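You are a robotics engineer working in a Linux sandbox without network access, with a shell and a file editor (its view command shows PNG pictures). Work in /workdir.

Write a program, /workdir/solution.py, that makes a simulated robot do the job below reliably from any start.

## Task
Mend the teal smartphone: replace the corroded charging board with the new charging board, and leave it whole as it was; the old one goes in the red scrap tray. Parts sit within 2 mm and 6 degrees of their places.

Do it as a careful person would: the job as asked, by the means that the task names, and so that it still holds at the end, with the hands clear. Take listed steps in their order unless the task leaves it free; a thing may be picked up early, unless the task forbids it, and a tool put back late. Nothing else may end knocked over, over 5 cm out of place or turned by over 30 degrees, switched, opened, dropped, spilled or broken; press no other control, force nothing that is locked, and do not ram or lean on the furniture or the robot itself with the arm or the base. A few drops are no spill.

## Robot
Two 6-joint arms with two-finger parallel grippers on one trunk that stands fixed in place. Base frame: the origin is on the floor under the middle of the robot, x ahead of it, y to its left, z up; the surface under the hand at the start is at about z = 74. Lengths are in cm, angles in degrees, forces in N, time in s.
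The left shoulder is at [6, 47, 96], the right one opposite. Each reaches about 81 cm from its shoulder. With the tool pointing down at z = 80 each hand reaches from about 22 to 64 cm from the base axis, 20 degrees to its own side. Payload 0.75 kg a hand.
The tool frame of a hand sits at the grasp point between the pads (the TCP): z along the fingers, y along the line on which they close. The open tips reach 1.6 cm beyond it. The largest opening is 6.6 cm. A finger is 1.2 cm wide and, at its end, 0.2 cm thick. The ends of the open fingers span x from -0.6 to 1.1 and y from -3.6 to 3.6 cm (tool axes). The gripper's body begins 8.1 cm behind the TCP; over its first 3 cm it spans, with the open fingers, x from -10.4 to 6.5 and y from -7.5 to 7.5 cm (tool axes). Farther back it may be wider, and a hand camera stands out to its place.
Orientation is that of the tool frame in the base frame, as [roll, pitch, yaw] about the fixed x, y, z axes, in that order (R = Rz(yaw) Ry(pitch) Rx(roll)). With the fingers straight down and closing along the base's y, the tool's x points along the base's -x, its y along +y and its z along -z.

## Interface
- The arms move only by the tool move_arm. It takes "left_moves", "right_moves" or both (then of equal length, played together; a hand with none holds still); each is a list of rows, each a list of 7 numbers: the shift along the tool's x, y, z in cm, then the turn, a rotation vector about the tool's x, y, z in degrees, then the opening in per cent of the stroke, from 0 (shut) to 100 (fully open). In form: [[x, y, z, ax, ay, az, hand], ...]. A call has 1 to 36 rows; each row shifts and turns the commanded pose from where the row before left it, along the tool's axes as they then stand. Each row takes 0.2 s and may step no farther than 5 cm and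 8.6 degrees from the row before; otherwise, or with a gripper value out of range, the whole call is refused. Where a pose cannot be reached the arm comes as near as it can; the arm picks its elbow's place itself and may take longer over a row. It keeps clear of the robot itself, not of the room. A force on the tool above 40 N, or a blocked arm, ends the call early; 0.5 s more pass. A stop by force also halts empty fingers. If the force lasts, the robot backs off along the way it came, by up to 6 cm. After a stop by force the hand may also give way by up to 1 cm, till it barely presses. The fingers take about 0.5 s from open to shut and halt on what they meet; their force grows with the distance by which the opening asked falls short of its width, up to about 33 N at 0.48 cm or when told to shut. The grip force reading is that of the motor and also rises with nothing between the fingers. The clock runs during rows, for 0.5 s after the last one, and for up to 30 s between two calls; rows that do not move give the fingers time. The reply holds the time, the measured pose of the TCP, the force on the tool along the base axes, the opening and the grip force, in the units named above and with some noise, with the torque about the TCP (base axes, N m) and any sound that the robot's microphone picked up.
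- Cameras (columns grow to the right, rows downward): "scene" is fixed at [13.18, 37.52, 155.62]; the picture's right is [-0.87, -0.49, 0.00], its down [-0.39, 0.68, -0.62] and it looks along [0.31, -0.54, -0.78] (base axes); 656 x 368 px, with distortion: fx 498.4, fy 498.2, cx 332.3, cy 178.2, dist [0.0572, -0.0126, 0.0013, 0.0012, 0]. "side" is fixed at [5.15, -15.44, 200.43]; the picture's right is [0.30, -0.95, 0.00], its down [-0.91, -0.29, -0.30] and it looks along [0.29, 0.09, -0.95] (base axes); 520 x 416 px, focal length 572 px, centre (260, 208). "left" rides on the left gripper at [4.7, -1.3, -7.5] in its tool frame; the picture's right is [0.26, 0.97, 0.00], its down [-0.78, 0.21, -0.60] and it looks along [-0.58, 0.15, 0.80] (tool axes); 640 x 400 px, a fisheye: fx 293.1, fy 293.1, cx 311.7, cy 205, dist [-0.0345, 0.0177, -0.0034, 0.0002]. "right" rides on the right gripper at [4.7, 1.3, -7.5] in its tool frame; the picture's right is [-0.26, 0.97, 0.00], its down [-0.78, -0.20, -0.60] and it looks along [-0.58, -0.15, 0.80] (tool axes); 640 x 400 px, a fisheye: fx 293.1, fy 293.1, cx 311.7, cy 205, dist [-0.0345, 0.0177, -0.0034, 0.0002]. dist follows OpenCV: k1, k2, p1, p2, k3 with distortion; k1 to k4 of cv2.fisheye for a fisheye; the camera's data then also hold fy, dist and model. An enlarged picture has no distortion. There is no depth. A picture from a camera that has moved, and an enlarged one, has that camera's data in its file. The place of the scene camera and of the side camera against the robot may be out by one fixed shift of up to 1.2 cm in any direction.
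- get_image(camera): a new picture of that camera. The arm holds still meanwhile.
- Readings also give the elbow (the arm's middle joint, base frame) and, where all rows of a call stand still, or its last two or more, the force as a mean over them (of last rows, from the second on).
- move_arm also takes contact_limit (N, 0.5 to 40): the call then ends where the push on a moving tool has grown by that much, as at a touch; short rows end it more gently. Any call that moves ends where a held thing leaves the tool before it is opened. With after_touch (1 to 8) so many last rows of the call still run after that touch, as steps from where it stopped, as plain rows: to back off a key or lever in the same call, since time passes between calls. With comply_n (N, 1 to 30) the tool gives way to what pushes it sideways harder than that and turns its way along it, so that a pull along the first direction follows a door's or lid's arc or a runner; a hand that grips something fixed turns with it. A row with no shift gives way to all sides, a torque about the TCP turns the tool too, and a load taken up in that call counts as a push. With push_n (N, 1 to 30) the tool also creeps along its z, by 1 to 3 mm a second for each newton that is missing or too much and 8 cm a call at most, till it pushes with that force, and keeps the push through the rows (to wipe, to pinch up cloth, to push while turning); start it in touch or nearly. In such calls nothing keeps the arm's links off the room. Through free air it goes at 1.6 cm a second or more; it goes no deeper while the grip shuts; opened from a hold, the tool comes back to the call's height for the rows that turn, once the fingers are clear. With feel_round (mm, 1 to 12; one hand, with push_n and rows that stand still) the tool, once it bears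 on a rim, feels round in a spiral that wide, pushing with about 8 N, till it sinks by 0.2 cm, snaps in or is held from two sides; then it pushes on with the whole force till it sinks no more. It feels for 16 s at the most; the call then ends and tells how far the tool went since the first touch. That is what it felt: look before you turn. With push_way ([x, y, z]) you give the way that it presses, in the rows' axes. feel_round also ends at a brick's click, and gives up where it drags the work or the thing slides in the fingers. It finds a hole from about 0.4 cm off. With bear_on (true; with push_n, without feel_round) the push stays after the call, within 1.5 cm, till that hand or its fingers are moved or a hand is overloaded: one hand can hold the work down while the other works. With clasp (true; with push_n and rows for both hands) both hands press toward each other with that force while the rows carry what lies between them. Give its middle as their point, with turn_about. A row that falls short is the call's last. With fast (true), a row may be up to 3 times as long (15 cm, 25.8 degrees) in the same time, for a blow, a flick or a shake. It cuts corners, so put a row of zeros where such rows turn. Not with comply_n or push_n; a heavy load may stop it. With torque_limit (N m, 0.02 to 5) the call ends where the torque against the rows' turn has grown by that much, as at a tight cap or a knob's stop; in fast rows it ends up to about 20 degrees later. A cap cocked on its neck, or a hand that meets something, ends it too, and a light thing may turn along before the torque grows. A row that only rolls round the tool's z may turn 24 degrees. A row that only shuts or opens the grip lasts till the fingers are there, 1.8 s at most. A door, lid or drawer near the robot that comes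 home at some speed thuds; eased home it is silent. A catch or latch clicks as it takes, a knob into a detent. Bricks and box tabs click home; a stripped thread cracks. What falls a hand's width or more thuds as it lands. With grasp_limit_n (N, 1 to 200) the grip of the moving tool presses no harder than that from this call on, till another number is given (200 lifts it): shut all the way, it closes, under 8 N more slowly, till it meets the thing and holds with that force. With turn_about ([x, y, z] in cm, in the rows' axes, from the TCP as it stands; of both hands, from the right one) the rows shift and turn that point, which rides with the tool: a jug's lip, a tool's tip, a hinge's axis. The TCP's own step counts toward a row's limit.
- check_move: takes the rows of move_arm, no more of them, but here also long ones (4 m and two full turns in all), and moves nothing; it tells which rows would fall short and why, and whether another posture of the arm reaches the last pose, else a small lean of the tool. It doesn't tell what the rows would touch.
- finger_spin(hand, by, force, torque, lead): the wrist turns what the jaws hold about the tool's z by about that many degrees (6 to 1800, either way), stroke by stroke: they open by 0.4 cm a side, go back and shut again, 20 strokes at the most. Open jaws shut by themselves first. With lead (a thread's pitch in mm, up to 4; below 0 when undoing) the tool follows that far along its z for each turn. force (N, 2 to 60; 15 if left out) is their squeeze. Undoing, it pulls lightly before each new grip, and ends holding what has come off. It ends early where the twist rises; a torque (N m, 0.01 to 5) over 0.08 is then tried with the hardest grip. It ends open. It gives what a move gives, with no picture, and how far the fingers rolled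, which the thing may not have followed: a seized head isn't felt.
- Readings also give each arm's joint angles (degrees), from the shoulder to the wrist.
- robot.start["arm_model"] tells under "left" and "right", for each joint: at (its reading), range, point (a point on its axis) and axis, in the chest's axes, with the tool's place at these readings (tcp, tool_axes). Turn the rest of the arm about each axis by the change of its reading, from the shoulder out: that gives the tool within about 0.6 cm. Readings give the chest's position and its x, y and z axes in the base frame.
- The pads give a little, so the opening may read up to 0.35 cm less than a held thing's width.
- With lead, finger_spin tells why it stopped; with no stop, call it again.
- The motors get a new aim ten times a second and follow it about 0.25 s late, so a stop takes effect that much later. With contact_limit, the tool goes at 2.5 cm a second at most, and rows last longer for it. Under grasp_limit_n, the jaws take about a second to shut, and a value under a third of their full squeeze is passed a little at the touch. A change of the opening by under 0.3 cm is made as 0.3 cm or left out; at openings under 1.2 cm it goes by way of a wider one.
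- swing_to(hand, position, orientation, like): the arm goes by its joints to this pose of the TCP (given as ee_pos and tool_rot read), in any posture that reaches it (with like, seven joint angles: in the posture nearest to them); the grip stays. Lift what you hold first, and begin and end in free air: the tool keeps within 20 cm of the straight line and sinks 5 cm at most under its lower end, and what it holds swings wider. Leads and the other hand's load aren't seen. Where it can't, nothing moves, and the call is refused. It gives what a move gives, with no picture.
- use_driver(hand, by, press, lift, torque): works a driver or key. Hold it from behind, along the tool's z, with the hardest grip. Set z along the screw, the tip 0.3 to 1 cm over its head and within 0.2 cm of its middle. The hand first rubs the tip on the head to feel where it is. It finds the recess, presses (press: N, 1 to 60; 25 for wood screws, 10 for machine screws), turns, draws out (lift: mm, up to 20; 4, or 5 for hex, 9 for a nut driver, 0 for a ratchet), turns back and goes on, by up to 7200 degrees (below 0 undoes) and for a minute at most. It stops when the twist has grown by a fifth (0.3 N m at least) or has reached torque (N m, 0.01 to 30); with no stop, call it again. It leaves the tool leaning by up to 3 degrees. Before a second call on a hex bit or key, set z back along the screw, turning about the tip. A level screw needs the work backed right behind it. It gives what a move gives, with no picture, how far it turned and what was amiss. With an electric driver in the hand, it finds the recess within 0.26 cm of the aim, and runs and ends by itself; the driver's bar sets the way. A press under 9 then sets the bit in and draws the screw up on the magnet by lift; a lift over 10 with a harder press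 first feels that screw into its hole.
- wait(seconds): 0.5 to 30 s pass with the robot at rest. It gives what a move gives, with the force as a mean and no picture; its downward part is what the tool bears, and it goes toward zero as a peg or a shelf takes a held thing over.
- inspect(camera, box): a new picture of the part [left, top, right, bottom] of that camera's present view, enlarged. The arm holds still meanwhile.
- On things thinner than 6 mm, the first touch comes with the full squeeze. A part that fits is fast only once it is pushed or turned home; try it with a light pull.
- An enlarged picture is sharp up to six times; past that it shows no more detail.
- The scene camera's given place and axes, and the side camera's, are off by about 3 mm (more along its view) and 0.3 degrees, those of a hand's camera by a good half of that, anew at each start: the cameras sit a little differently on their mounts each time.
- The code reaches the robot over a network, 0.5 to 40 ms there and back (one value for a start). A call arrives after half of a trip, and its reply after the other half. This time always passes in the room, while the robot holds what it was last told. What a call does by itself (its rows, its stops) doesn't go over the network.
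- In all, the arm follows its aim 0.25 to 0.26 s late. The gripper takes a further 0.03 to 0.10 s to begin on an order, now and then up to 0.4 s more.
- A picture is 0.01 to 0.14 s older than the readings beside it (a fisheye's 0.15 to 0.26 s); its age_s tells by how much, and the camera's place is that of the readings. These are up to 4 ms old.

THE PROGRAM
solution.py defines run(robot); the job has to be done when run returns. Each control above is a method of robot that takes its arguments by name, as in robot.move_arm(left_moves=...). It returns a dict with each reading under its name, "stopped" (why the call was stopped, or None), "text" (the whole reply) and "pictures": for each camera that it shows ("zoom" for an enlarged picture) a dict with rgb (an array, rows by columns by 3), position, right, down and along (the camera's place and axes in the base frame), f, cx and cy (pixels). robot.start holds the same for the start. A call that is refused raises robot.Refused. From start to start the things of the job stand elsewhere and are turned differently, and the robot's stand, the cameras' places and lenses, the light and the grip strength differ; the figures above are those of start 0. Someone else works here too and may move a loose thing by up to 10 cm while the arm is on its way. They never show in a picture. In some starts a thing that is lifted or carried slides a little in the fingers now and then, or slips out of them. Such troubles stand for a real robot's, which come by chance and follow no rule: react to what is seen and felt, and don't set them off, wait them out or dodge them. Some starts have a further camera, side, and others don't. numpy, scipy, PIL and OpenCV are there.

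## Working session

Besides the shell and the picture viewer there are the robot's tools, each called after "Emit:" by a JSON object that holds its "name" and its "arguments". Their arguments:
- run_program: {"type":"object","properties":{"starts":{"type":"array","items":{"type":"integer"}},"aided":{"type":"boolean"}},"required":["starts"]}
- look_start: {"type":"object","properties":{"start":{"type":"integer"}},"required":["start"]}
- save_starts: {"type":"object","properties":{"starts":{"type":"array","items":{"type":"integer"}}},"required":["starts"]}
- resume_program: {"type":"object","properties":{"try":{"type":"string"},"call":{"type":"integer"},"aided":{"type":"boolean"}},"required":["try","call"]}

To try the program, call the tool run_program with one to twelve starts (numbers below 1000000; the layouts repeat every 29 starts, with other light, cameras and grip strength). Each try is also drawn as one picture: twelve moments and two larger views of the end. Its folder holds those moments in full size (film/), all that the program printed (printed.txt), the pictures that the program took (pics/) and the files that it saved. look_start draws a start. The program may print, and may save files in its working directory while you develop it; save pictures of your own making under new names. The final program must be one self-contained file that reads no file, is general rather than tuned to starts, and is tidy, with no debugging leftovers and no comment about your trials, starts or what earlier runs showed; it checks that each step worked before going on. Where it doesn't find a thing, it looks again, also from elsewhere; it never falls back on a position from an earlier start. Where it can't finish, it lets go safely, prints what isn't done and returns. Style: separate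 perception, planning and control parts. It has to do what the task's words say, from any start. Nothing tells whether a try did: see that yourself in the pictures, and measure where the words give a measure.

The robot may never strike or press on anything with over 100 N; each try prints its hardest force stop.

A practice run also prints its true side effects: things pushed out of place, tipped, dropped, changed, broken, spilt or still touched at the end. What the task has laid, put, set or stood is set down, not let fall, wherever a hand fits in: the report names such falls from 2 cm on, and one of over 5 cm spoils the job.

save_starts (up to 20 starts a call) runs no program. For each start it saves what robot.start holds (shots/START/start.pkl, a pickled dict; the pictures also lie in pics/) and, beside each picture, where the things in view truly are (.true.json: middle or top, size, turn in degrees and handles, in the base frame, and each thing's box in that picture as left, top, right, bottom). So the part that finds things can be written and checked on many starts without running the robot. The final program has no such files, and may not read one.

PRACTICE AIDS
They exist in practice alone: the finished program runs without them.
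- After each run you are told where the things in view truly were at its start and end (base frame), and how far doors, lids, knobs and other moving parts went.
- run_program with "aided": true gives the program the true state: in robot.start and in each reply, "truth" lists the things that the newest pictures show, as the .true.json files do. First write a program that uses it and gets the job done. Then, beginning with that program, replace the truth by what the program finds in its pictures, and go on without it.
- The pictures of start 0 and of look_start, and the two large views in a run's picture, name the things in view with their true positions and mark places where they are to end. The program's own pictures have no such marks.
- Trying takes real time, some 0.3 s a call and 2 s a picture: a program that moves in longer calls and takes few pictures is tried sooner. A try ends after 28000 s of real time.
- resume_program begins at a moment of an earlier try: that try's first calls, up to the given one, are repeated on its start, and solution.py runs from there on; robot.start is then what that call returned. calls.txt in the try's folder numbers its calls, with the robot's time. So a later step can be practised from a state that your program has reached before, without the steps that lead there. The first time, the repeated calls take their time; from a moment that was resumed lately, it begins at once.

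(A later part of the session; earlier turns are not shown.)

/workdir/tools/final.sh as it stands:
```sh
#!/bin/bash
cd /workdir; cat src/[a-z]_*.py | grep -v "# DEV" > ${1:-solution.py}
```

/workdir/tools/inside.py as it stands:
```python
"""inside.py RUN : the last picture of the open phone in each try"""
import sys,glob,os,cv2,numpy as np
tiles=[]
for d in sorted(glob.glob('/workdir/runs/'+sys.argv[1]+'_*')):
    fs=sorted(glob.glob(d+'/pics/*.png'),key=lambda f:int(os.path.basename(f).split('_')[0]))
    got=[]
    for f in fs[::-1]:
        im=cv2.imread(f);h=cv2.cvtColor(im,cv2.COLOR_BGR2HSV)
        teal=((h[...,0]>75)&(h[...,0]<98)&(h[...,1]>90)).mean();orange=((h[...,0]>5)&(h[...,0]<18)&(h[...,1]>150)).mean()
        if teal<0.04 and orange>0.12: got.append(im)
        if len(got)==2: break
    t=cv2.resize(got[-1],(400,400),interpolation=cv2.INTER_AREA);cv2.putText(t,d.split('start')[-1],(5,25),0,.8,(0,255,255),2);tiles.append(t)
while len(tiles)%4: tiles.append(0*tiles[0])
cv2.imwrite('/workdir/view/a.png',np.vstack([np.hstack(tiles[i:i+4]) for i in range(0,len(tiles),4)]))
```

```bash
cd /workdir && cat tools/pv.py; ls runs/072_start1020/pics | grep png | sed 's/_.*//' | tr '\n' ' '
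```

```text
"""pv.py RUN call[:fit] ... : pictures of calls, with the overlay of a fit"""
exec(open('/workdir/tools/dv.py').read())
def pics(d):
    D=pickle.load(open(d+'/dev.pkl','rb'));n0=D['n']-len(D['calls'])
    cs=[n0+i+1 for i,c in enumerate(D['calls']) if c[0] in('inspect','get_image')]
    fs=[f for f in sorted(glob.glob(d+'/pics/*.png'),key=lambda f:int(os.path.basename(f).split('_')[0])) if not os.path.basename(f).startswith('000_')]
    return D,dict(zip(cs,fs[len(fs)-len(cs):]))
def body(n): return FINGERS[n] if n in(-1,1) else TUMBLED_GUARD[int(n[-1])] if n.startswith('GUARD_T') else globals()[n]
def replay(D,F,k):
    f=D['fits'][k];v=View(load(F[f['call']]));v.pose=f['pose'];L=lambda key:[(body(n),p) for n,p in f[key] if n!='?']
    return v,f,L('movers'),L('others'),L('vague')
def drawn(v,mv,ot,vg,M,gain=1.3):
    c=inverse(v.pose);sc=[(b,c@M@p) for b,p in mv]+[(b,c@p) for b,p in ot+vg]
    return overlay(v,sc,range(len(mv)),vague=list(range(len(mv)+len(ot),len(sc))),gain=gain)
if __name__=='__main__' and len(sys.argv)>2:
    d='/workdir/runs/'+sys.argv[1];D,F=pics(d);ims=[]
    for a in sys.argv[2:]:
        if a[0]=='f':
            v,f,mv,ot,vg=replay(D,F,int(a[1:]));im=drawn(v,mv,ot,vg,f['motion']);a+=' c%d'%f['call']
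        else: im=(255*(cv2.imread(F[int(a)])/255.)**(1/1.3)).astype(np.uint8)
        cv2.putText(im,a,(5,22),0,0.8,(0,255,255),2);ims.append(im)
    n=len(ims);w=600 if n<7 else 450;c=min(n,3) if n<7 else 4
    ims=[cv2.resize(i,(w,int(w*i.shape[0]/i.shape[1])),interpolation=cv2.INTER_AREA) for i in ims];h=max(i.shape[0] for i in ims)
    ims=[np.pad(i,((0,h-i.shape[0]),(0,0),(0,0))) for i in ims];ims+=[ims[0]*0]*(-n%c)
    cv2.imwrite('/workdir/view/a.png',np.concatenate([np.concatenate(ims[i:i+c],1) for i in range(0,len(ims),c)],0))
000 000 000 000 003 004 005 006 010 012 016 020 026 036 048 053 060 066 072 082 093 097 1002 1009 1016 1025 102 1036 1039 1043 1049 1056 1058 1062 1069 106 1076 1083 1090 1094 1102 1109 1116 1123 1127 1131 1138 1145 1154 1164 119 122 125 132 138 147 158 161 165 171 177 184 192 203 208 214 217 226 238 241 245 251 257 266 276 282 284 287 289 293 297 303 310 321 324 329 334 342 352 359 364 367 371 375 382 391 395 402 409 416 423 426 430 436 442 451 454 456 459 461 466 470 473 478 484 490 494 500 508 515 518 522 528 530 533 536 539 541 544 547 551 556 558 562 564 567 569 572 575 578 580 583 586 589 592 594 597 600 603 605 611 617 621 627 633 645 648 652 656 662 669 671 675 682 690 693 698 712 726 732 736 744 755 759 762 766 771 782 789 791 795 802 809 816 823 827 834 842 849 856 860 867 874 881 890 904 907 911 917 924 926 930 937 944 951 958 962 970 977 984 991 995 
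```

View /workdir/runs/072_start1020/film.png

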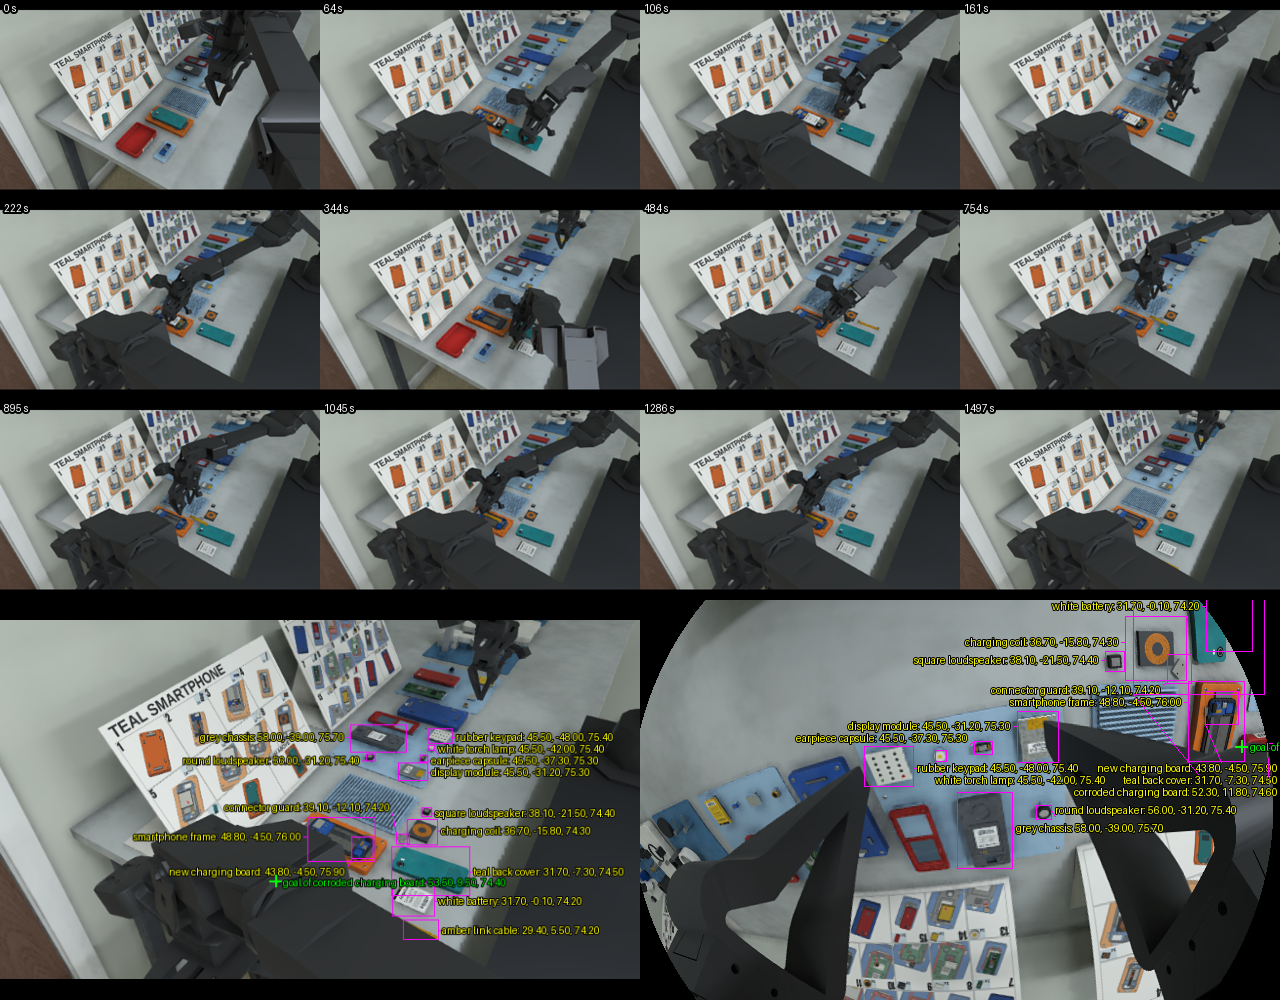

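```bash
cd /workdir && cat > tools/pf.py <<'EOF'
"""pf.py RUN n... : montage of picture files by number"""
import sys,glob,cv2,numpy as np
d='/workdir/runs/'+sys.argv[1];ims=[]
for a in sys.argv[2:]:
    f=glob.glob(f'{d}/pics/{int(a):03d}_*.png')[0];im=(255*(cv2.imread(f)/255.)**(1/1.3)).astype(np.uint8)
    cv2.putText(im,a,(5,28),0,1.0,(0,255,255),2);ims.append(im)
n=len(ims);w=600 if n<7 else 450 if n<13 else 360;c=min(n,3) if n<7 else 4 if n<13 else 5
ims=[cv2.resize(i,(w,int(w*i.shape[0]/i.shape[1])),interpolation=cv2.INTER_AREA)[:w] for i in ims];h=max(i.shape[0] for i in ims)
ims=[np.pad(i,((0,h-i.shape[0]),(0,0),(0,0))) for i in ims];ims+=[ims[0]*0]*(-n%c)
cv2.imwrite('/workdir/view/a.png',np.concatenate([np.concatenate(ims[i:i+c],1) for i in range(0,len(ims),c)],0))
EOF
python3 tools/pf.py 072_start1020 508 518 528 541 551 605 611 617 621 627 633 645 652 662 669 675 682 690 698 712
```

```text
(no output)
```

View /workdir/view/a.png

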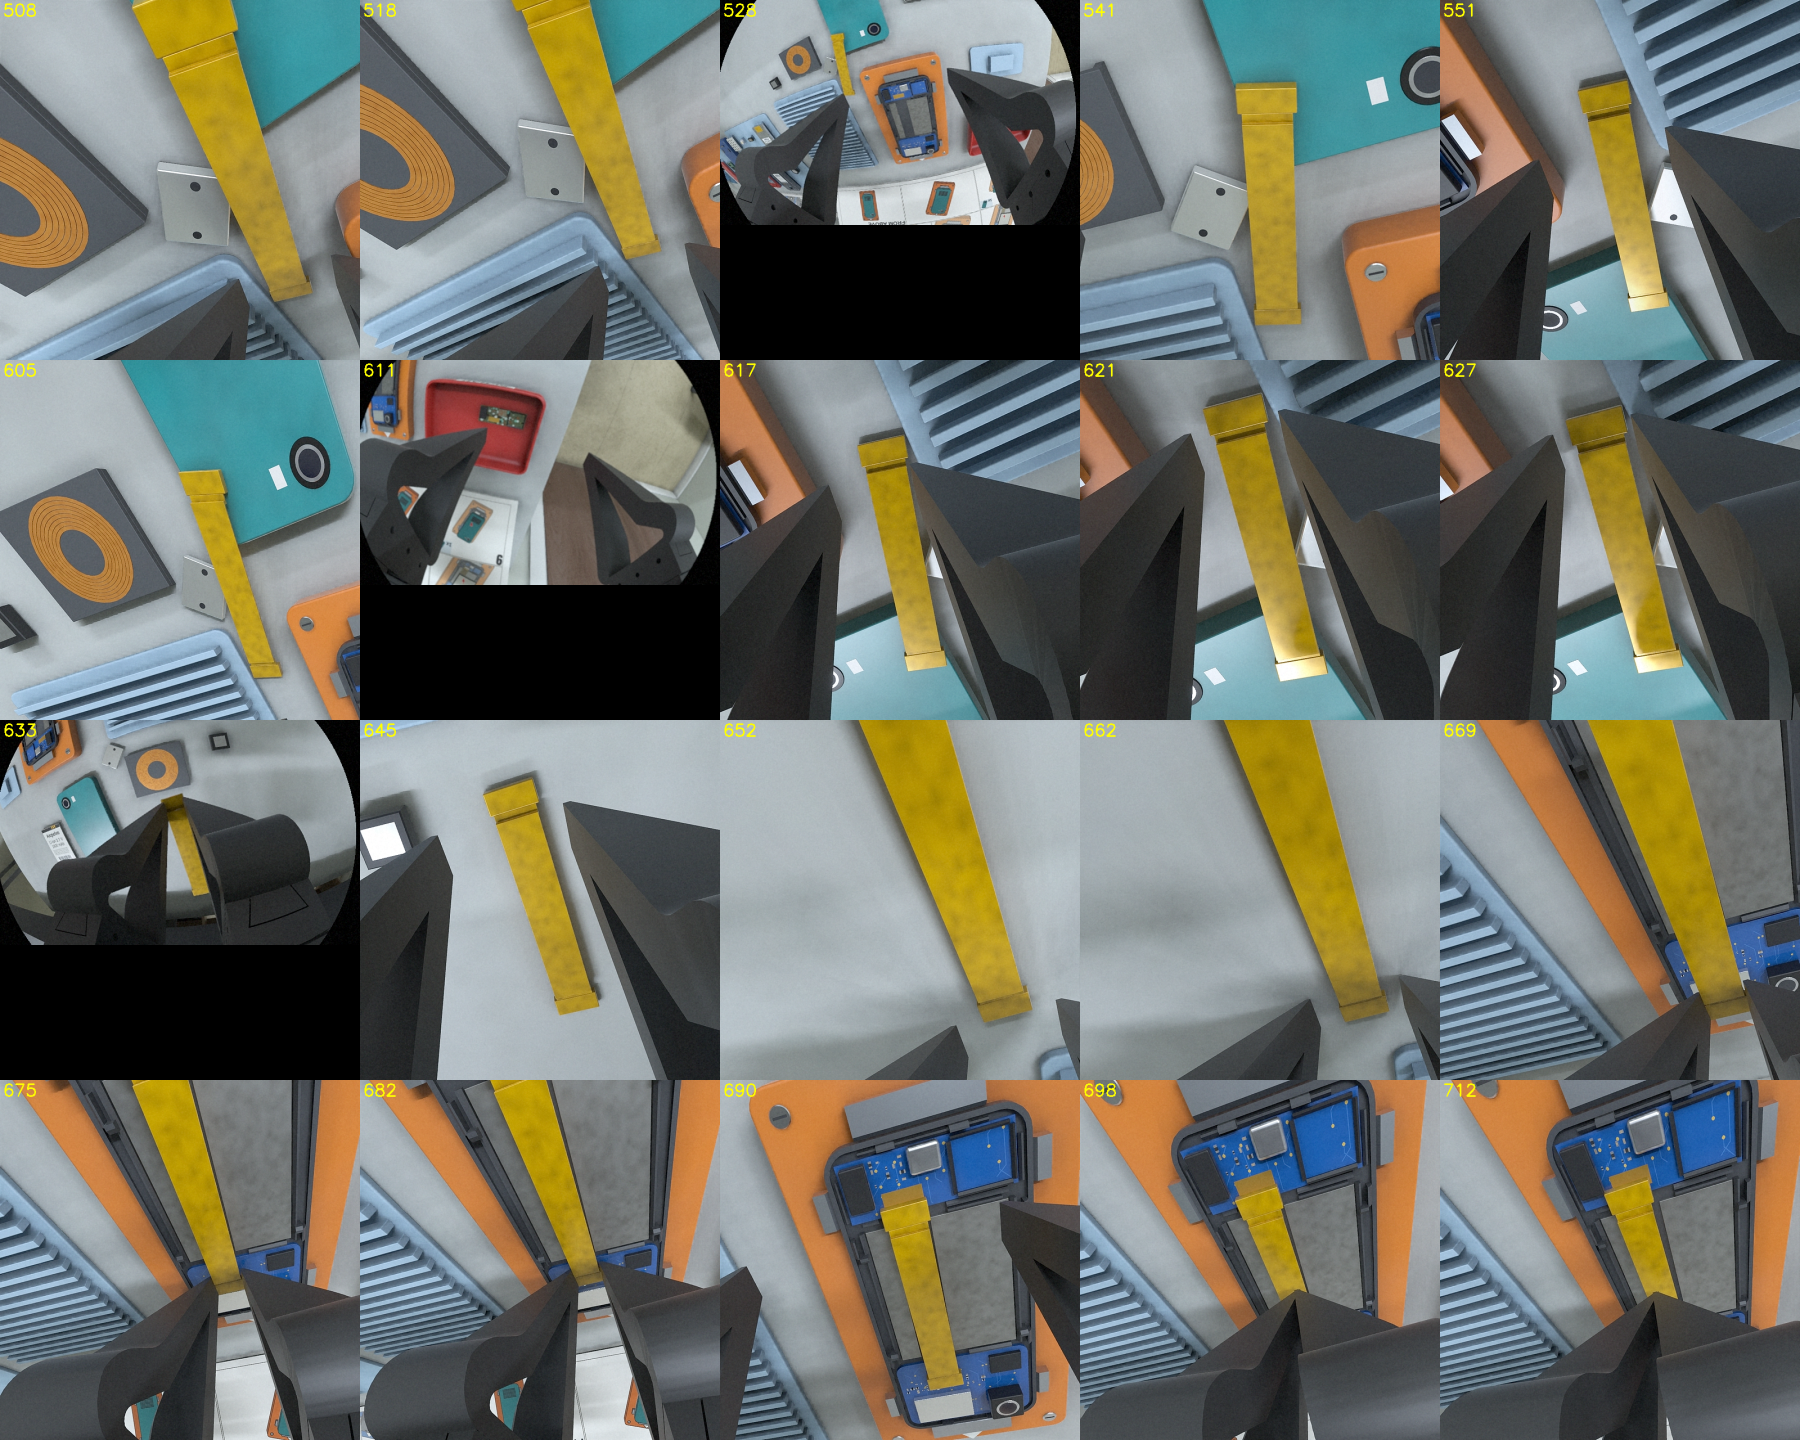

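```bash
cd /workdir && python3 tools/pf.py 072_start1020 214 217 238 241 257 266 645 690 693 736 744 766; grep -n "^CABLE" -B1 -A12 src/c_models.py
```

```text
35-                box(-5.45, -4.55, 1.05, 2.05, 1.14, 1.15, (120, 120, 120))])
36:CABLE = Body([box(-4.0, 2.1, -1.4, -0.2, 0.3, 0.38, AMBER)]
37-             + [solid for x in (-4.55, 2.65) for solid in (box(x - 0.35, x + 0.35, -1.5, -0.1, 0.5, 0.8, AMBER),
38-                                                           box(x - 0.24, x + 0.24, -1.4, -0.2, 0.78, 0.81, STOP_GREY))]
39-             + [box(x - 0.15, x + 0.15, -1.4, -0.2, 0.45, 0.55, AMBER, sharp=False) for x in (-4.05, 2.15)])
40-PAD = Body([box(-7.2, -2.8, -3.8, 3.8, -0.8, -0.6, PAD_BLUE, radius=0.4),
41-            box(-6.0, -4.0, -1.75, 1.75, -0.6, 0.3, PAD_BLUE)])
42-MAT = Body([box(-8.4, 8.4, -6.2, 6.2, -1.4, -1.2, PAD_BLUE, radius=0.5),
43-            box(-7.85, 7.85, -5.6, 5.6, -1.2, -0.35, GROOVE, side=GROOVE, sharp=False)]
44-           + [box(x - 0.17, x + 0.17, -5.6, 5.6, -0.35, -0.3, PAD_BLUE) for x in np.arange(-11, 12) * 0.7])
45-TRAY = Body([box(-6.0, 6.0, -4.25, 4.25, -1.4, -1.0, RED, radius=0.7, sharp=False)]
46-            + wall(12.5, 9.0, 0.9, 0.3, -1.4, 0.8, RED, side=RED))
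47-
48-
```

View /workdir/view/a.png

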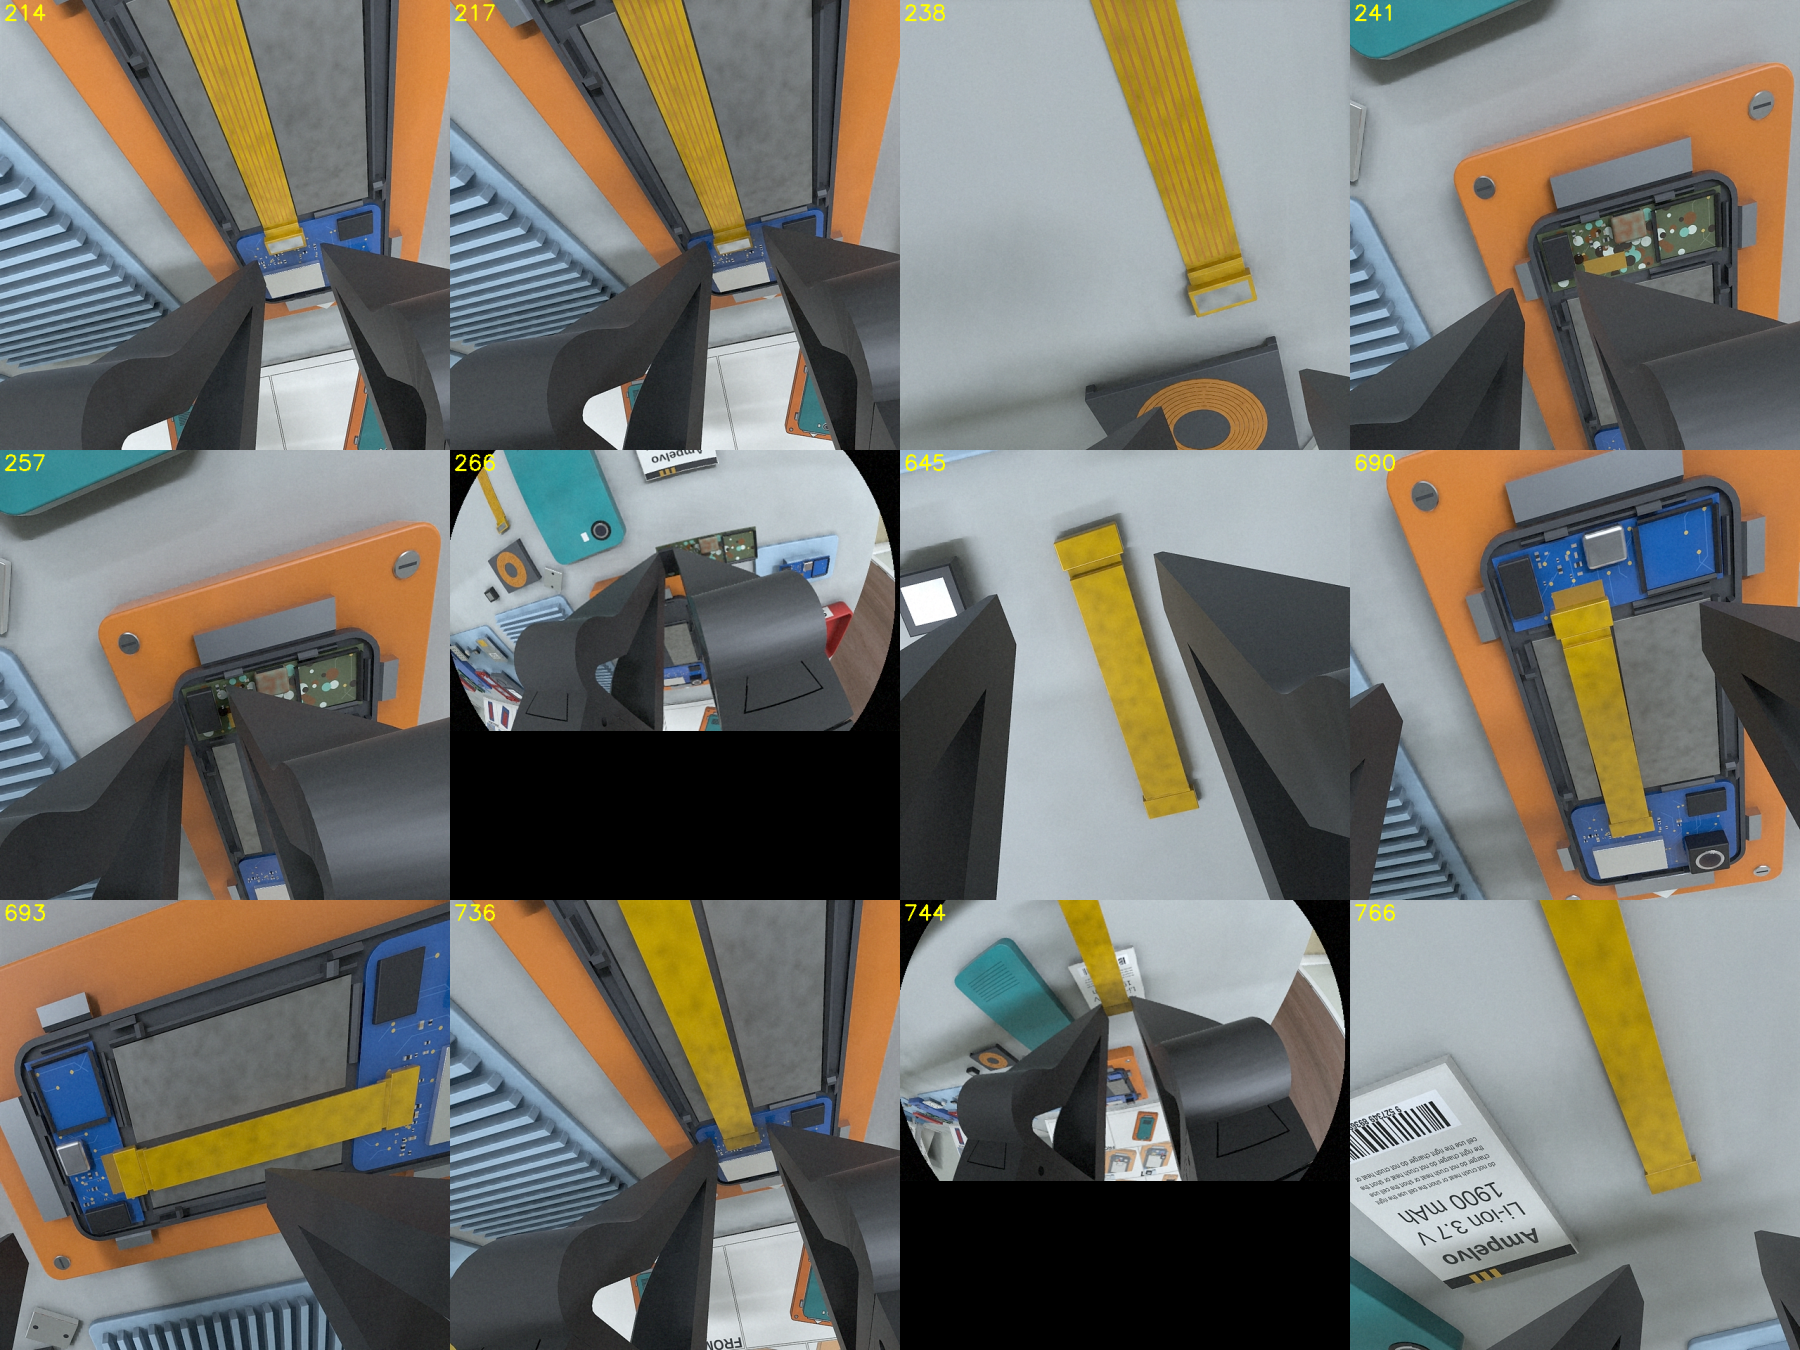

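```bash
cd /workdir && echo '{}' > dev.json && tools/final.sh && tools/final.sh /tmp/final_079.py && cp -r src /tmp/src_079 && python3 tools/names.py solution.py | grep -v "unused local"; awk 'length>120' solution.py; grep -n "DEV\|log(\|truth" solution.py; wc -l solution.py
```

```text
unused globals ['run', 'finger', 'STOP_GREY']
attrs never read set()
long lines 0 max 120
337:    return np.log(colour + 18.0)
2366 solution.py
```

Emit:
{"name": "run_program", "arguments": {"starts": [1024,1025,1026,1027,1028,1029,1030,1031,1032,1033,1034,1035]}}

```text
start 1024: the program ran to its end; ended at 729 s after 659 calls; force stops 0; side effects: none; picture: runs/079_start1024/film.png
truly, at the start (base frame, cm): new charging board middle [43.0, 8.0, 75.3], turned -90.0 degrees; smartphone frame middle [48.8, -4.5, 76.0], turned -90.0 degrees; teal back cover middle [48.8, -4.5, 76.3], turned -90.0 degrees; scrap top [53.5, 9.5, 74.4], turned -90.0 degrees; display module middle [45.5, -31.2, 75.3], turned -90.0 degrees; earpiece capsule middle [45.5, -37.3, 75.3], turned -90.0 degrees; round loudspeaker middle [56.0, -31.2, 75.4], turned -90.0 degrees; red scrap tray middle [53.5, 9.5, 75.1], turned -90.0 degrees; white torch lamp middle [45.5, -42.0, 75.4], turned -90.0 degrees
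truly, at the end (base frame, cm): new charging board middle [43.8, -4.5, 75.9], turned -90.0 degrees; white battery middle [47.9, -4.5, 76.0], turned -90.0 degrees; square loudspeaker middle [43.8, -2.9, 76.2], turned -91.0 degrees; charging coil middle [48.0, -4.5, 76.2], turned -90.0 degrees; smartphone frame middle [48.8, -4.5, 76.0], turned -90.0 degrees; amber link cable middle [47.8, -5.3, 75.9], turned -90.0 degrees; teal back cover middle [48.8, -4.5, 76.3], turned -90.0 degrees; corroded charging board middle [52.4, 11.5, 74.6], turned -90.0 degrees; scrap top [53.5, 9.5, 74.4], turned -90.0 degrees; earpiece capsule middle [45.5, -37.3, 75.3], turned -90.0 degrees; white torch lamp middle [45.5, -42.0, 75.4], turned -90.0 degrees; display module middle [45.5, -31.2, 75.3], turned -90.0 degrees; rubber keypad middle [45.5, -48.0, 75.4], turned -90.0 degrees; round loudspeaker middle [56.0, -31.2, 75.4], turned -90.0 degrees; grey chassis middle [58.0, -39.0, 75.7], turned -90.0 degrees; front housing middle [58.0, -48.0, 75.6], turned -90.0 degrees
The new charging board is in, the phone is closed, and the old board lies in the scrap tray.

start 1025: the program ran to its end; ended at 775 s after 663 calls; force stops 0; side effects: none; picture: runs/079_start1025/film.png
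truly, at the start (base frame, cm): new charging board middle [43.0, 8.0, 75.3], turned -90.0 degrees; smartphone frame middle [48.8, -4.5, 76.0], turned -90.0 degrees; teal back cover middle [48.8, -4.5, 76.3], turned -90.0 degrees; scrap top [53.5, 9.5, 74.4], turned -90.0 degrees; red scrap tray middle [53.5, 9.5, 75.1], turned -90.0 degrees; display module middle [45.5, -31.2, 75.3], turned -90.0 degrees; earpiece capsule middle [45.5, -37.3, 75.3], turned -90.0 degrees; round loudspeaker middle [56.0, -31.2, 75.4], turned -90.0 degrees; white torch lamp middle [45.5, -42.0, 75.4], turned -90.0 degrees
truly, at the end (base frame, cm): new charging board middle [43.8, -4.5, 75.9], turned -90.0 degrees; white battery middle [47.9, -4.5, 76.0], turned -90.0 degrees; square loudspeaker middle [43.8, -3.0, 76.2], turned -91.0 degrees; charging coil middle [48.0, -4.5, 76.2], turned -89.0 degrees; smartphone frame middle [48.8, -4.5, 76.0], turned -90.0 degrees; amber link cable middle [47.8, -5.3, 75.9], turned -90.0 degrees; connector guard middle [43.8, -5.1, 76.4], turned -90.0 degrees; teal back cover middle [48.8, -4.5, 76.3], turned -90.0 degrees; corroded charging board middle [54.4, 11.4, 74.6], turned -120.0 degrees; scrap top [53.5, 9.5, 74.4], turned -90.0 degrees; earpiece capsule middle [45.5, -37.3, 75.3], turned -90.0 degrees; white torch lamp middle [45.5, -42.0, 75.4], turned -90.0 degrees; display module middle [45.5, -31.2, 75.3], turned -90.0 degrees; rubber keypad middle [45.5, -48.0, 75.4], turned -90.0 degrees; round loudspeaker middle [56.0, -31.2, 75.4], turned -90.0 degrees; grey chassis middle [58.0, -39.0, 75.7], turned -90.0 degrees
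Trying again: the right arm stopped in row 13 (right hand): the held thing left the tool; the commanded pose is now the measured one.
The new charging board is in, the phone is closed, and the old board lies in the scrap tray.

start 1026: the program ran to its end; ended at 746 s after 668 calls; force stops 0; side effects: none; picture: runs/079_start1026/film.png
truly, at the start (base frame, cm): new charging board middle [43.0, 8.0, 75.3], turned -90.0 degrees; smartphone frame middle [48.8, -4.5, 76.0], turned -90.0 degrees; teal back cover middle [48.8, -4.5, 76.3], turned -90.0 degrees; scrap top [52.9, 8.0, 74.4], turned 126.0 degrees; display module middle [45.5, -31.2, 75.3], turned -90.0 degrees; earpiece capsule middle [45.5, -37.3, 75.3], turned -90.0 degrees; round loudspeaker middle [56.0, -31.2, 75.4], turned -90.0 degrees; white torch lamp middle [45.5, -42.0, 75.4], turned -90.0 degrees; grey chassis middle [58.0, -39.0, 75.7], turned -90.0 degrees; rubber keypad middle [45.5, -48.0, 75.4], turned -90.0 degrees; red scrap tray middle [52.9, 8.0, 75.1], turned 126.0 degrees; smartphone leaflet middle [73.8, -6.1, 87.3], turned -97.0 degrees; front housing middle [58.0, -48.0, 75.6], turned -90.0 degrees
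truly, at the end (base frame, cm): new charging board middle [43.8, -4.5, 75.9], turned -90.0 degrees; white battery middle [47.9, -4.5, 76.0], turned -90.0 degrees; square loudspeaker middle [43.8, -2.9, 76.2], turned -90.0 degrees; charging coil middle [48.0, -4.5, 76.2], turned -90.0 degrees; smartphone frame middle [48.8, -4.5, 76.0], turned -90.0 degrees; amber link cable middle [47.8, -5.3, 75.9], turned -90.0 degrees; connector guard middle [43.8, -5.1, 76.4], turned -90.0 degrees; teal back cover middle [48.8, -4.5, 76.3], turned -90.0 degrees; corroded charging board middle [53.3, 9.3, 74.6], turned -150.0 degrees; scrap top [52.9, 8.0, 74.4], turned 126.0 degrees; earpiece capsule middle [45.5, -37.3, 75.3], turned -90.0 degrees; white torch lamp middle [45.5, -42.0, 75.4], turned -90.0 degrees; display module middle [45.5, -31.2, 75.3], turned -90.0 degrees; rubber keypad middle [45.5, -48.0, 75.4], turned -90.0 degrees; round loudspeaker middle [56.0, -31.2, 75.4], turned -90.0 degrees; grey chassis middle [58.0, -39.0, 75.7], turned -90.0 degrees
The new charging board is in, the phone is closed, and the old board lies in the scrap tray.

start 1027: the program ran to its end; ended at 627 s after 560 calls; force stops 0; side effects: none; picture: runs/079_start1027/film.png
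truly, at the start (base frame, cm): new charging board middle [43.0, 18.0, 75.3], turned -90.0 degrees; smartphone frame middle [48.8, 5.5, 76.0], turned -90.0 degrees; teal back cover middle [48.8, 5.5, 76.3], turned -90.0 degrees; scrap top [53.5, 19.5, 74.4], turned -90.0 degrees; display module middle [45.5, -21.2, 75.3], turned -90.0 degrees; red scrap tray middle [53.5, 19.5, 75.1], turned -90.0 degrees; earpiece capsule middle [45.5, -27.3, 75.3], turned -90.0 degrees; round loudspeaker middle [56.0, -21.2, 75.4], turned -90.0 degrees; white torch lamp middle [45.5, -32.0, 75.4], turned -90.0 degrees; grey chassis middle [58.0, -29.0, 75.7], turned -90.0 degrees; smartphone leaflet middle [70.3, 3.8, 87.3], turned -91.0 degrees; rubber keypad middle [45.5, -38.0, 75.4], turned -90.0 degrees
truly, at the end (base frame, cm): new charging board middle [43.8, 5.5, 75.9], turned -90.0 degrees; white battery middle [47.9, 5.5, 76.0], turned -90.0 degrees; square loudspeaker middle [43.8, 7.0, 76.2], turned -90.0 degrees; charging coil middle [48.0, 5.5, 76.2], turned -90.0 degrees; smartphone frame middle [48.8, 5.5, 76.0], turned -90.0 degrees; amber link cable middle [47.9, 4.7, 75.9], turned -90.0 degrees; connector guard middle [43.8, 4.9, 76.4], turned -90.0 degrees; teal back cover middle [48.8, 5.5, 76.3], turned -90.0 degrees; corroded charging board middle [53.4, 19.5, 74.6], turned -89.0 degrees; scrap top [53.5, 19.5, 74.4], turned -90.0 degrees; rubber keypad middle [45.5, -38.0, 75.4], turned -90.0 degrees; white torch lamp middle [45.5, -32.0, 75.4], turned -90.0 degrees; earpiece capsule middle [45.5, -27.3, 75.3], turned -90.0 degrees; display module middle [45.5, -21.2, 75.3], turned -90.0 degrees; front housing middle [58.0, -38.0, 75.6], turned -90.0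 degrees; grey chassis middle [58.0, -29.0, 75.7], turned -90.0 degrees
The new charging board is in, the phone is closed, and the old board lies in the scrap tray.

start 1028: the program ran to its end; ended at 725 s after 655 calls; force stops 0; side effects: none; picture: runs/079_start1028/film.png
truly, at the start (base frame, cm): new charging board middle [38.0, 13.0, 75.3], turned -90.0 degrees; smartphone frame middle [43.8, 0.5, 76.0], turned -90.0 degrees; teal back cover middle [43.8, 0.5, 76.3], turned -90.0 degrees; scrap top [28.0, 9.1, 74.4], turned 33.0 degrees; red scrap tray middle [28.0, 9.1, 75.1], turned 33.0 degrees; display module middle [40.5, -26.2, 75.3], turned -90.0 degrees; round loudspeaker middle [51.0, -26.2, 75.4], turned -90.0 degrees; earpiece capsule middle [40.5, -32.3, 75.3], turned -90.0 degrees; white torch lamp middle [40.5, -37.0, 75.4], turned -90.0 degrees; smartphone leaflet middle [71.2, -6.0, 87.3], turned -84.0 degrees; grey chassis middle [53.0, -34.0, 75.7], turned -90.0 degrees; rubber keypad middle [40.5, -43.0, 75.4], turned -90.0 degrees
truly, at the end (base frame, cm): new charging board middle [38.8, 0.5, 75.9], turned -90.0 degrees; square loudspeaker middle [38.8, 2.1, 76.2], turned -90.0 degrees; smartphone frame middle [43.8, 0.5, 76.0], turned -90.0 degrees; amber link cable middle [42.8, -0.3, 75.9], turned -90.0 degrees; connector guard middle [38.8, 0.0, 76.4], turned -90.0 degrees; teal back cover middle [43.8, 0.5, 76.3], turned -90.0 degrees; corroded charging board middle [28.0, 9.0, 74.6], turned -119.0 degrees; scrap top [28.0, 9.2, 74.4], turned 33.0 degrees; white torch lamp middle [40.5, -37.0, 75.4], turned -90.0 degrees; rubber keypad middle [40.5, -43.0, 75.4], turned -90.0 degrees;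 earpiece capsule middle [40.5, -32.3, 75.3], turned -90.0 degrees; display module middle [40.5, -26.2, 75.3], turned -90.0 degrees; grey chassis middle [53.0, -34.0, 75.7], turned -90.0 degrees; front housing middle [53.0, -43.0, 75.6], turned -90.0 degrees; round loudspeaker middle [51.0, -26.2, 75.4], turned -90.0 degrees; red scrap tray middle [28.0, 9.2, 75.1], turned 33.0 degrees
Trying again: the fingers did not close well on the battery.
Trying again: the link cable did not drop into its seat.
The new charging board is in, the phone is closed, and the old board lies in the scrap tray.

start 1029: the program ran to its end; ended at 724 s after 648 calls; force stops 0; side effects: none; picture: runs/079_start1029/film.png
truly, at the start (base frame, cm): new charging board middle [38.0, 18.0, 75.3], turned -90.0 degrees; smartphone frame middle [43.8, 5.5, 76.0], turned -90.0 degrees; teal back cover middle [43.8, 5.5, 76.3], turned -90.0 degrees; scrap top [48.5, 19.5, 74.4], turned -90.0 degrees; red scrap tray middle [48.5, 19.5, 75.1], turned -90.0 degrees; display module middle [40.5, -21.2, 75.3], turned -90.0 degrees; round loudspeaker middle [51.0, -21.2, 75.4], turned -90.0 degrees
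truly, at the end (base frame, cm): new charging board middle [38.8, 5.5, 75.9], turned -90.0 degrees; white battery middle [42.9, 5.5, 76.0], turned -90.0 degrees; square loudspeaker middle [38.8, 7.0, 76.2], turned -90.0 degrees; charging coil middle [43.0, 5.5, 76.2], turned -90.0 degrees; smartphone frame middle [43.8, 5.5, 76.0], turned -90.0 degrees; amber link cable middle [42.8, 4.7, 75.9], turned -90.0 degrees; connector guard middle [38.8, 5.0, 76.4], turned -90.0 degrees; teal back cover middle [43.8, 5.5, 76.3], turned -90.0 degrees; corroded charging board middle [48.5, 19.6, 74.6], turned -91.0 degrees; scrap top [48.5, 19.5, 74.4], turned -90.0 degrees; rubber keypad middle [40.5, -38.0, 75.4], turned -90.0 degrees; white torch lamp middle [40.5, -32.0, 75.4], turned -90.0 degrees; earpiece capsule middle [40.5, -27.3, 75.3], turned -90.0 degrees; display module middle [40.5, -21.2, 75.3], turned -90.0 degrees; front housing middle [53.0, -38.0, 75.6], turned -90.0 degrees; grey chassis middle [53.0, -29.0, 75.7], turned -90.0 degrees
Trying again: the loudspeaker did not drop into its seat.
The new charging board is in, the phone is closed, and the old board lies in the scrap tray.

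start 1030: the program ran to its end; ended at 710 s after 619 calls; force stops 0; side effects: none; picture: runs/079_start1030/film.png
truly, at the start (base frame, cm): new charging board middle [43.0, 3.0, 75.3], turned -90.0 degrees; smartphone frame middle [48.8, -9.5, 76.0], turned -90.0 degrees; teal back cover middle [48.8, -9.5, 76.3], turned -90.0 degrees; scrap top [34.7, 3.1, 74.4], turned -91.0 degrees; red scrap tray middle [34.7, 3.1, 75.1], turned -91.0 degrees; display module middle [45.5, -36.2, 75.3], turned -90.0 degrees; earpiece capsule middle [45.5, -42.3, 75.3], turned -90.0 degrees; round loudspeaker middle [56.0, -36.2, 75.4], turned -90.0 degrees
truly, at the end (base frame, cm): new charging board middle [43.8, -9.5, 75.9], turned -90.0 degrees; smartphone frame middle [48.8, -9.5, 76.0], turned -90.0 degrees; teal back cover middle [48.8, -9.5, 76.3], turned -90.0 degrees; corroded charging board middle [35.0, 3.3, 74.6], turned -90.0 degrees; scrap top [34.7, 3.1, 74.4], turned -91.0 degrees; display module middle [45.5, -36.2, 75.3], turned -90.0 degrees; earpiece capsule middle [45.5, -42.3, 75.3], turned -90.0 degrees; white torch lamp middle [45.5, -47.0, 75.4], turned -90.0 degrees; rubber keypad middle [45.5, -53.0, 75.4], turned -90.0 degrees; round loudspeaker middle [56.0, -36.2, 75.4], turned -90.0 degrees; grey chassis middle [58.0, -44.0, 75.7], turned -90.0 degrees; front housing middle [58.0, -53.0, 75.6], turned -90.0 degrees; red scrap tray middle [34.7, 3.1, 75.1], turned -91.0 degrees
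Trying again: the fingers did not close well on the charging coil.
Trying again: the right arm stopped in row 3 (right hand): the held thing left the tool; the commanded pose is now the measured one.
The new charging board is in, the phone is closed, and the old board lies in the scrap tray.

start 1031: the program ran to its end; ended at 832 s after 739 calls; force stops 0; side effects: none; picture: runs/079_start1031/film.png
truly, at the start (base frame, cm): new charging board middle [43.0, 8.1, 75.3], turned -88.0 degrees; smartphone frame middle [48.8, -4.5, 76.0], turned -90.0 degrees; teal back cover middle [48.8, -4.5, 76.3], turned -90.0 degrees; scrap top [53.5, 9.5, 74.4], turned -90.0 degrees; display module middle [45.5, -31.2, 75.3], turned -90.0 degrees; red scrap tray middle [53.5, 9.5, 75.1], turned -90.0 degrees; earpiece capsule middle [45.5, -37.3, 75.3], turned -90.0 degrees; round loudspeaker middle [56.0, -31.2, 75.4], turned -90.0 degrees; white torch lamp middle [45.5, -42.0, 75.4], turned -90.0 degrees
truly, at the end (base frame, cm): new charging board middle [43.8, -4.5, 75.9], turned -90.0 degrees; white battery middle [47.9, -4.5, 76.0], turned -90.0 degrees; square loudspeaker middle [43.8, -2.9, 76.2], turned -90.0 degrees; charging coil middle [48.0, -4.5, 76.2], turned -90.0 degrees; smartphone frame middle [48.8, -4.5, 76.0], turned -90.0 degrees; amber link cable middle [47.8, -5.3, 75.9], turned -90.0 degrees; teal back cover middle [48.8, -4.5, 76.3], turned -90.0 degrees; corroded charging board middle [54.4, 11.5, 74.6], turned -180.0 degrees; scrap top [53.5, 9.5, 74.4], turned -90.0 degrees; earpiece capsule middle [45.5, -37.3, 75.3], turned -90.0 degrees; white torch lamp middle [45.5, -42.0, 75.4], turned -90.0 degrees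; display module middle [45.5, -31.2, 75.3], turned -90.0 degrees; rubber keypad middle [45.5, -48.0, 75.4], turned -90.0 degrees; round loudspeaker middle [56.0, -31.2, 75.4], turned -90.0 degrees; grey chassis middle [58.0, -39.0, 75.7], turned -90.0 degrees; front housing middle [58.0, -48.0, 75.6], turned -90.0 degrees
Trying again: the link cable did not drop into its seat.
Trying again: the back cover is not where it was.
The new charging board is in, the phone is closed, and the old board lies in the scrap tray.

start 1032: the program ran to its end; ended at 687 s after 608 calls; force stops 0; side effects: none; picture: runs/079_start1032/film.png
truly, at the start (base frame, cm): new charging board middle [38.0, 13.0, 75.3], turned -90.0 degrees; smartphone frame middle [43.8, 0.5, 76.0], turned -90.0 degrees; teal back cover middle [43.8, 0.5, 76.3], turned -90.0 degrees; scrap top [48.5, 14.5, 74.4], turned -90.0 degrees; red scrap tray middle [48.5, 14.5, 75.1], turned -90.0 degrees; display module middle [40.5, -26.2, 75.3], turned -90.0 degrees; round loudspeaker middle [51.0, -26.2, 75.4], turned -90.0 degrees; earpiece capsule middle [40.5, -32.3, 75.3], turned -90.0 degrees; white torch lamp middle [40.5, -37.0, 75.4], turned -90.0 degrees; smartphone leaflet middle [69.2, -2.8, 87.3], turned -87.0 degrees; grey chassis middle [53.0, -34.0, 75.7], turned -90.0 degrees; rubber keypad middle [40.5, -43.0, 75.4], turned -90.0 degrees
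truly, at the end (base frame, cm): new charging board middle [38.8, 0.5, 75.9], turned -91.0 degrees; white battery middle [42.9, 0.5, 76.0], turned -90.0 degrees; square loudspeaker middle [38.8, 2.1, 76.2], turned -90.0 degrees; charging coil middle [43.0, 0.5, 76.2], turned -90.0 degrees; smartphone frame middle [43.8, 0.5, 76.0], turned -90.0 degrees; connector guard middle [38.8, 0.0, 76.4], turned -90.0 degrees; teal back cover middle [43.8, 0.5, 76.3], turned -90.0 degrees; corroded charging board middle [48.1, 14.7, 74.6], turned -89.0 degrees; scrap top [48.5, 14.5, 74.4], turned -90.0 degrees; white torch lamp middle [40.5, -37.0, 75.4], turned -90.0 degrees; rubber keypad middle [40.5, -43.0, 75.4], turned -90.0 degrees; earpiece capsule middle [40.5, -32.3, 75.3], turned -90.0 degrees; display module middle [40.5, -26.2, 75.3], turned -90.0 degrees; grey chassis middle [53.0, -34.0, 75.7], turned -90.0 degrees; front housing middle [53.0, -43.0, 75.6], turned -90.0 degrees; round loudspeaker middle [51.0, -26.2, 75.4], turned -90.0 degrees
Trying again: the charging coil is not where it was.
The new charging board is in, the phone is closed, and the old board lies in the scrap tray.

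start 1033: the program ran to its end; ended at 709 s after 611 calls; force stops 0; side effects: none; picture: runs/079_start1033/film.png
truly, at the start (base frame, cm): new charging board middle [38.0, 13.0, 75.3], turned -90.0 degrees; smartphone frame middle [43.8, 0.5, 76.0], turned -90.0 degrees; teal back cover middle [43.8, 0.5, 76.3], turned -90.0 degrees; scrap top [49.7, 12.4, 74.4], turned -112.0 degrees; red scrap tray middle [49.7, 12.4, 75.1], turned -112.0 degrees; display module middle [40.5, -26.2, 75.3], turned -90.0 degrees; earpiece capsule middle [40.5, -32.3, 75.3], turned -90.0 degrees; round loudspeaker middle [51.0, -26.2, 75.4], turned -90.0 degrees; white torch lamp middle [40.5, -37.0, 75.4], turned -90.0 degrees; grey chassis middle [53.0, -34.0, 75.7], turned -90.0 degrees; rubber keypad middle [40.5, -43.0, 75.4], turned -90.0 degrees; smartphone leaflet middle [72.1, -3.2, 87.3], turned -84.0 degrees
truly, at the end (base frame, cm): new charging board middle [38.8, 0.5, 75.9], turned -90.0 degrees; white battery middle [42.9, 0.5, 76.0], turned -90.0 degrees; charging coil middle [43.0, 0.4, 76.2], turned -90.0 degrees; smartphone frame middle [43.8, 0.5, 76.0], turned -90.0 degrees; amber link cable middle [42.8, -0.3, 75.9], turned -90.0 degrees; teal back cover middle [43.8, 0.5, 76.3], turned -90.0 degrees; corroded charging board middle [49.6, 12.5, 74.6], turned -119.0 degrees; scrap top [49.7, 12.4, 74.4], turned -112.0 degrees; white torch lamp middle [40.5, -37.0, 75.4], turned -90.0 degrees; rubber keypad middle [40.5, -43.0, 75.4], turned -90.0 degrees; earpiece capsule middle [40.5, -32.3, 75.3], turned -90.0 degrees; display module middle [40.5, -26.2, 75.3], turned -90.0 degrees; grey chassis middle [53.0, -34.0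, 75.7], turned -90.0 degrees; front housing middle [53.0, -43.0, 75.6], turned -90.0 degrees; round loudspeaker middle [51.0, -26.2, 75.4], turned -90.0 degrees; red scrap tray middle [49.7, 12.4, 75.1], turned -112.0 degrees
The new charging board is in, the phone is closed, and the old board lies in the scrap tray.

start 1034: the program ran to its end; ended at 714 s after 631 calls; force stops 0; side effects: none; picture: runs/079_start1034/film.png
truly, at the start (base frame, cm): new charging board middle [43.0, 3.0, 75.3], turned -90.0 degrees; smartphone frame middle [48.8, -9.5, 76.0], turned -90.0 degrees; teal back cover middle [48.8, -9.5, 76.3], turned -90.0 degrees; scrap top [52.5, 6.2, 74.4], turned -94.0 degrees; red scrap tray middle [52.5, 6.2, 75.1], turned -94.0 degrees; display module middle [45.5, -36.2, 75.3], turned -90.0 degrees; earpiece capsule middle [45.5, -42.3, 75.3], turned -90.0 degrees; round loudspeaker middle [56.0, -36.2, 75.4], turned -90.0 degrees
truly, at the end (base frame, cm): new charging board middle [43.8, -9.5, 75.9], turned -90.0 degrees; white battery middle [47.9, -9.6, 76.0], turned -90.0 degrees; square loudspeaker middle [43.8, -8.0, 76.2], turned -90.0 degrees; charging coil middle [48.0, -9.5, 76.2], turned -90.0 degrees; smartphone frame middle [48.8, -9.5, 76.0], turned -90.0 degrees; amber link cable middle [47.8, -10.3, 75.9], turned -90.0 degrees; connector guard middle [43.8, -10.1, 76.4], turned -89.0 degrees; teal back cover middle [48.8, -9.5, 76.3], turned -90.0 degrees; corroded charging board middle [53.8, 5.9, 74.6], turned -120.0 degrees; scrap top [52.5, 6.2, 74.4], turned -94.0 degrees; display module middle [45.5, -36.2, 75.3], turned -90.0 degrees; earpiece capsule middle [45.5, -42.3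, 75.3], turned -90.0 degrees; white torch lamp middle [45.5, -47.0, 75.4], turned -90.0 degrees; rubber keypad middle [45.5, -53.0, 75.4], turned -90.0 degrees; round loudspeaker middle [56.0, -36.2, 75.4], turned -90.0 degrees; grey chassis middle [58.0, -44.0, 75.7], turned -90.0 degrees
The new charging board is in, the phone is closed, and the old board lies in the scrap tray.

start 1035: the program ran to its end; ended at 672 s after 588 calls; force stops 0; side effects: none; picture: runs/079_start1035/film.png
truly, at the start (base frame, cm): new charging board middle [48.0, -2.0, 75.3], turned -90.0 degrees; smartphone frame middle [53.8, -14.5, 76.0], turned -90.0 degrees; teal back cover middle [53.8, -14.5, 76.3], turned -90.0 degrees; scrap top [57.2, -2.6, 74.4], turned 174.0 degrees; display module middle [50.5, -41.2, 75.3], turned -90.0 degrees; earpiece capsule middle [50.5, -47.3, 75.3], turned -90.0 degrees; round loudspeaker middle [61.0, -41.2, 75.4], turned -90.0 degrees; white torch lamp middle [50.5, -52.0, 75.4], turned -90.0 degrees; red scrap tray middle [57.2, -2.6, 75.1], turned 174.0 degrees; grey chassis middle [63.0, -49.0, 75.7], turned -90.0 degrees; rubber keypad middle [50.5, -58.0, 75.4], turned -90.0 degrees
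truly, at the end (base frame, cm): new charging board middle [48.8, -14.5, 75.9], turned -90.0 degrees; smartphone frame middle [53.8, -14.5, 76.0], turned -90.0 degrees; teal back cover middle [53.8, -14.5, 76.3], turned -90.0 degrees; corroded charging board middle [57.0, -1.2, 74.6], turned -29.0 degrees; scrap top [57.3, -2.5, 74.4], turned 174.0 degrees; display module middle [50.5, -41.2, 75.3], turned -90.0 degrees; earpiece capsule middle [50.5, -47.3, 75.3], turned -90.0 degrees; white torch lamp middle [50.5, -52.0, 75.4], turned -90.0 degrees; rubber keypad middle [50.5, -58.0, 75.4], turned -90.0 degrees; round loudspeaker middle [61.0, -41.2, 75.4], turned -90.0 degrees; grey chassis middle [63.0, -49.0, 75.7], turned -90.0 degrees; front housing middle [63.0, -58.0, 75.6], turned -90.0 degrees
Trying again: the back cover is not where it was.
The new charging board is in, the phone is closed, and the old board lies in the scrap tray.
```

```bash
cd /workdir && python3 tools/inside.py 079
```

```text
(no output)
```

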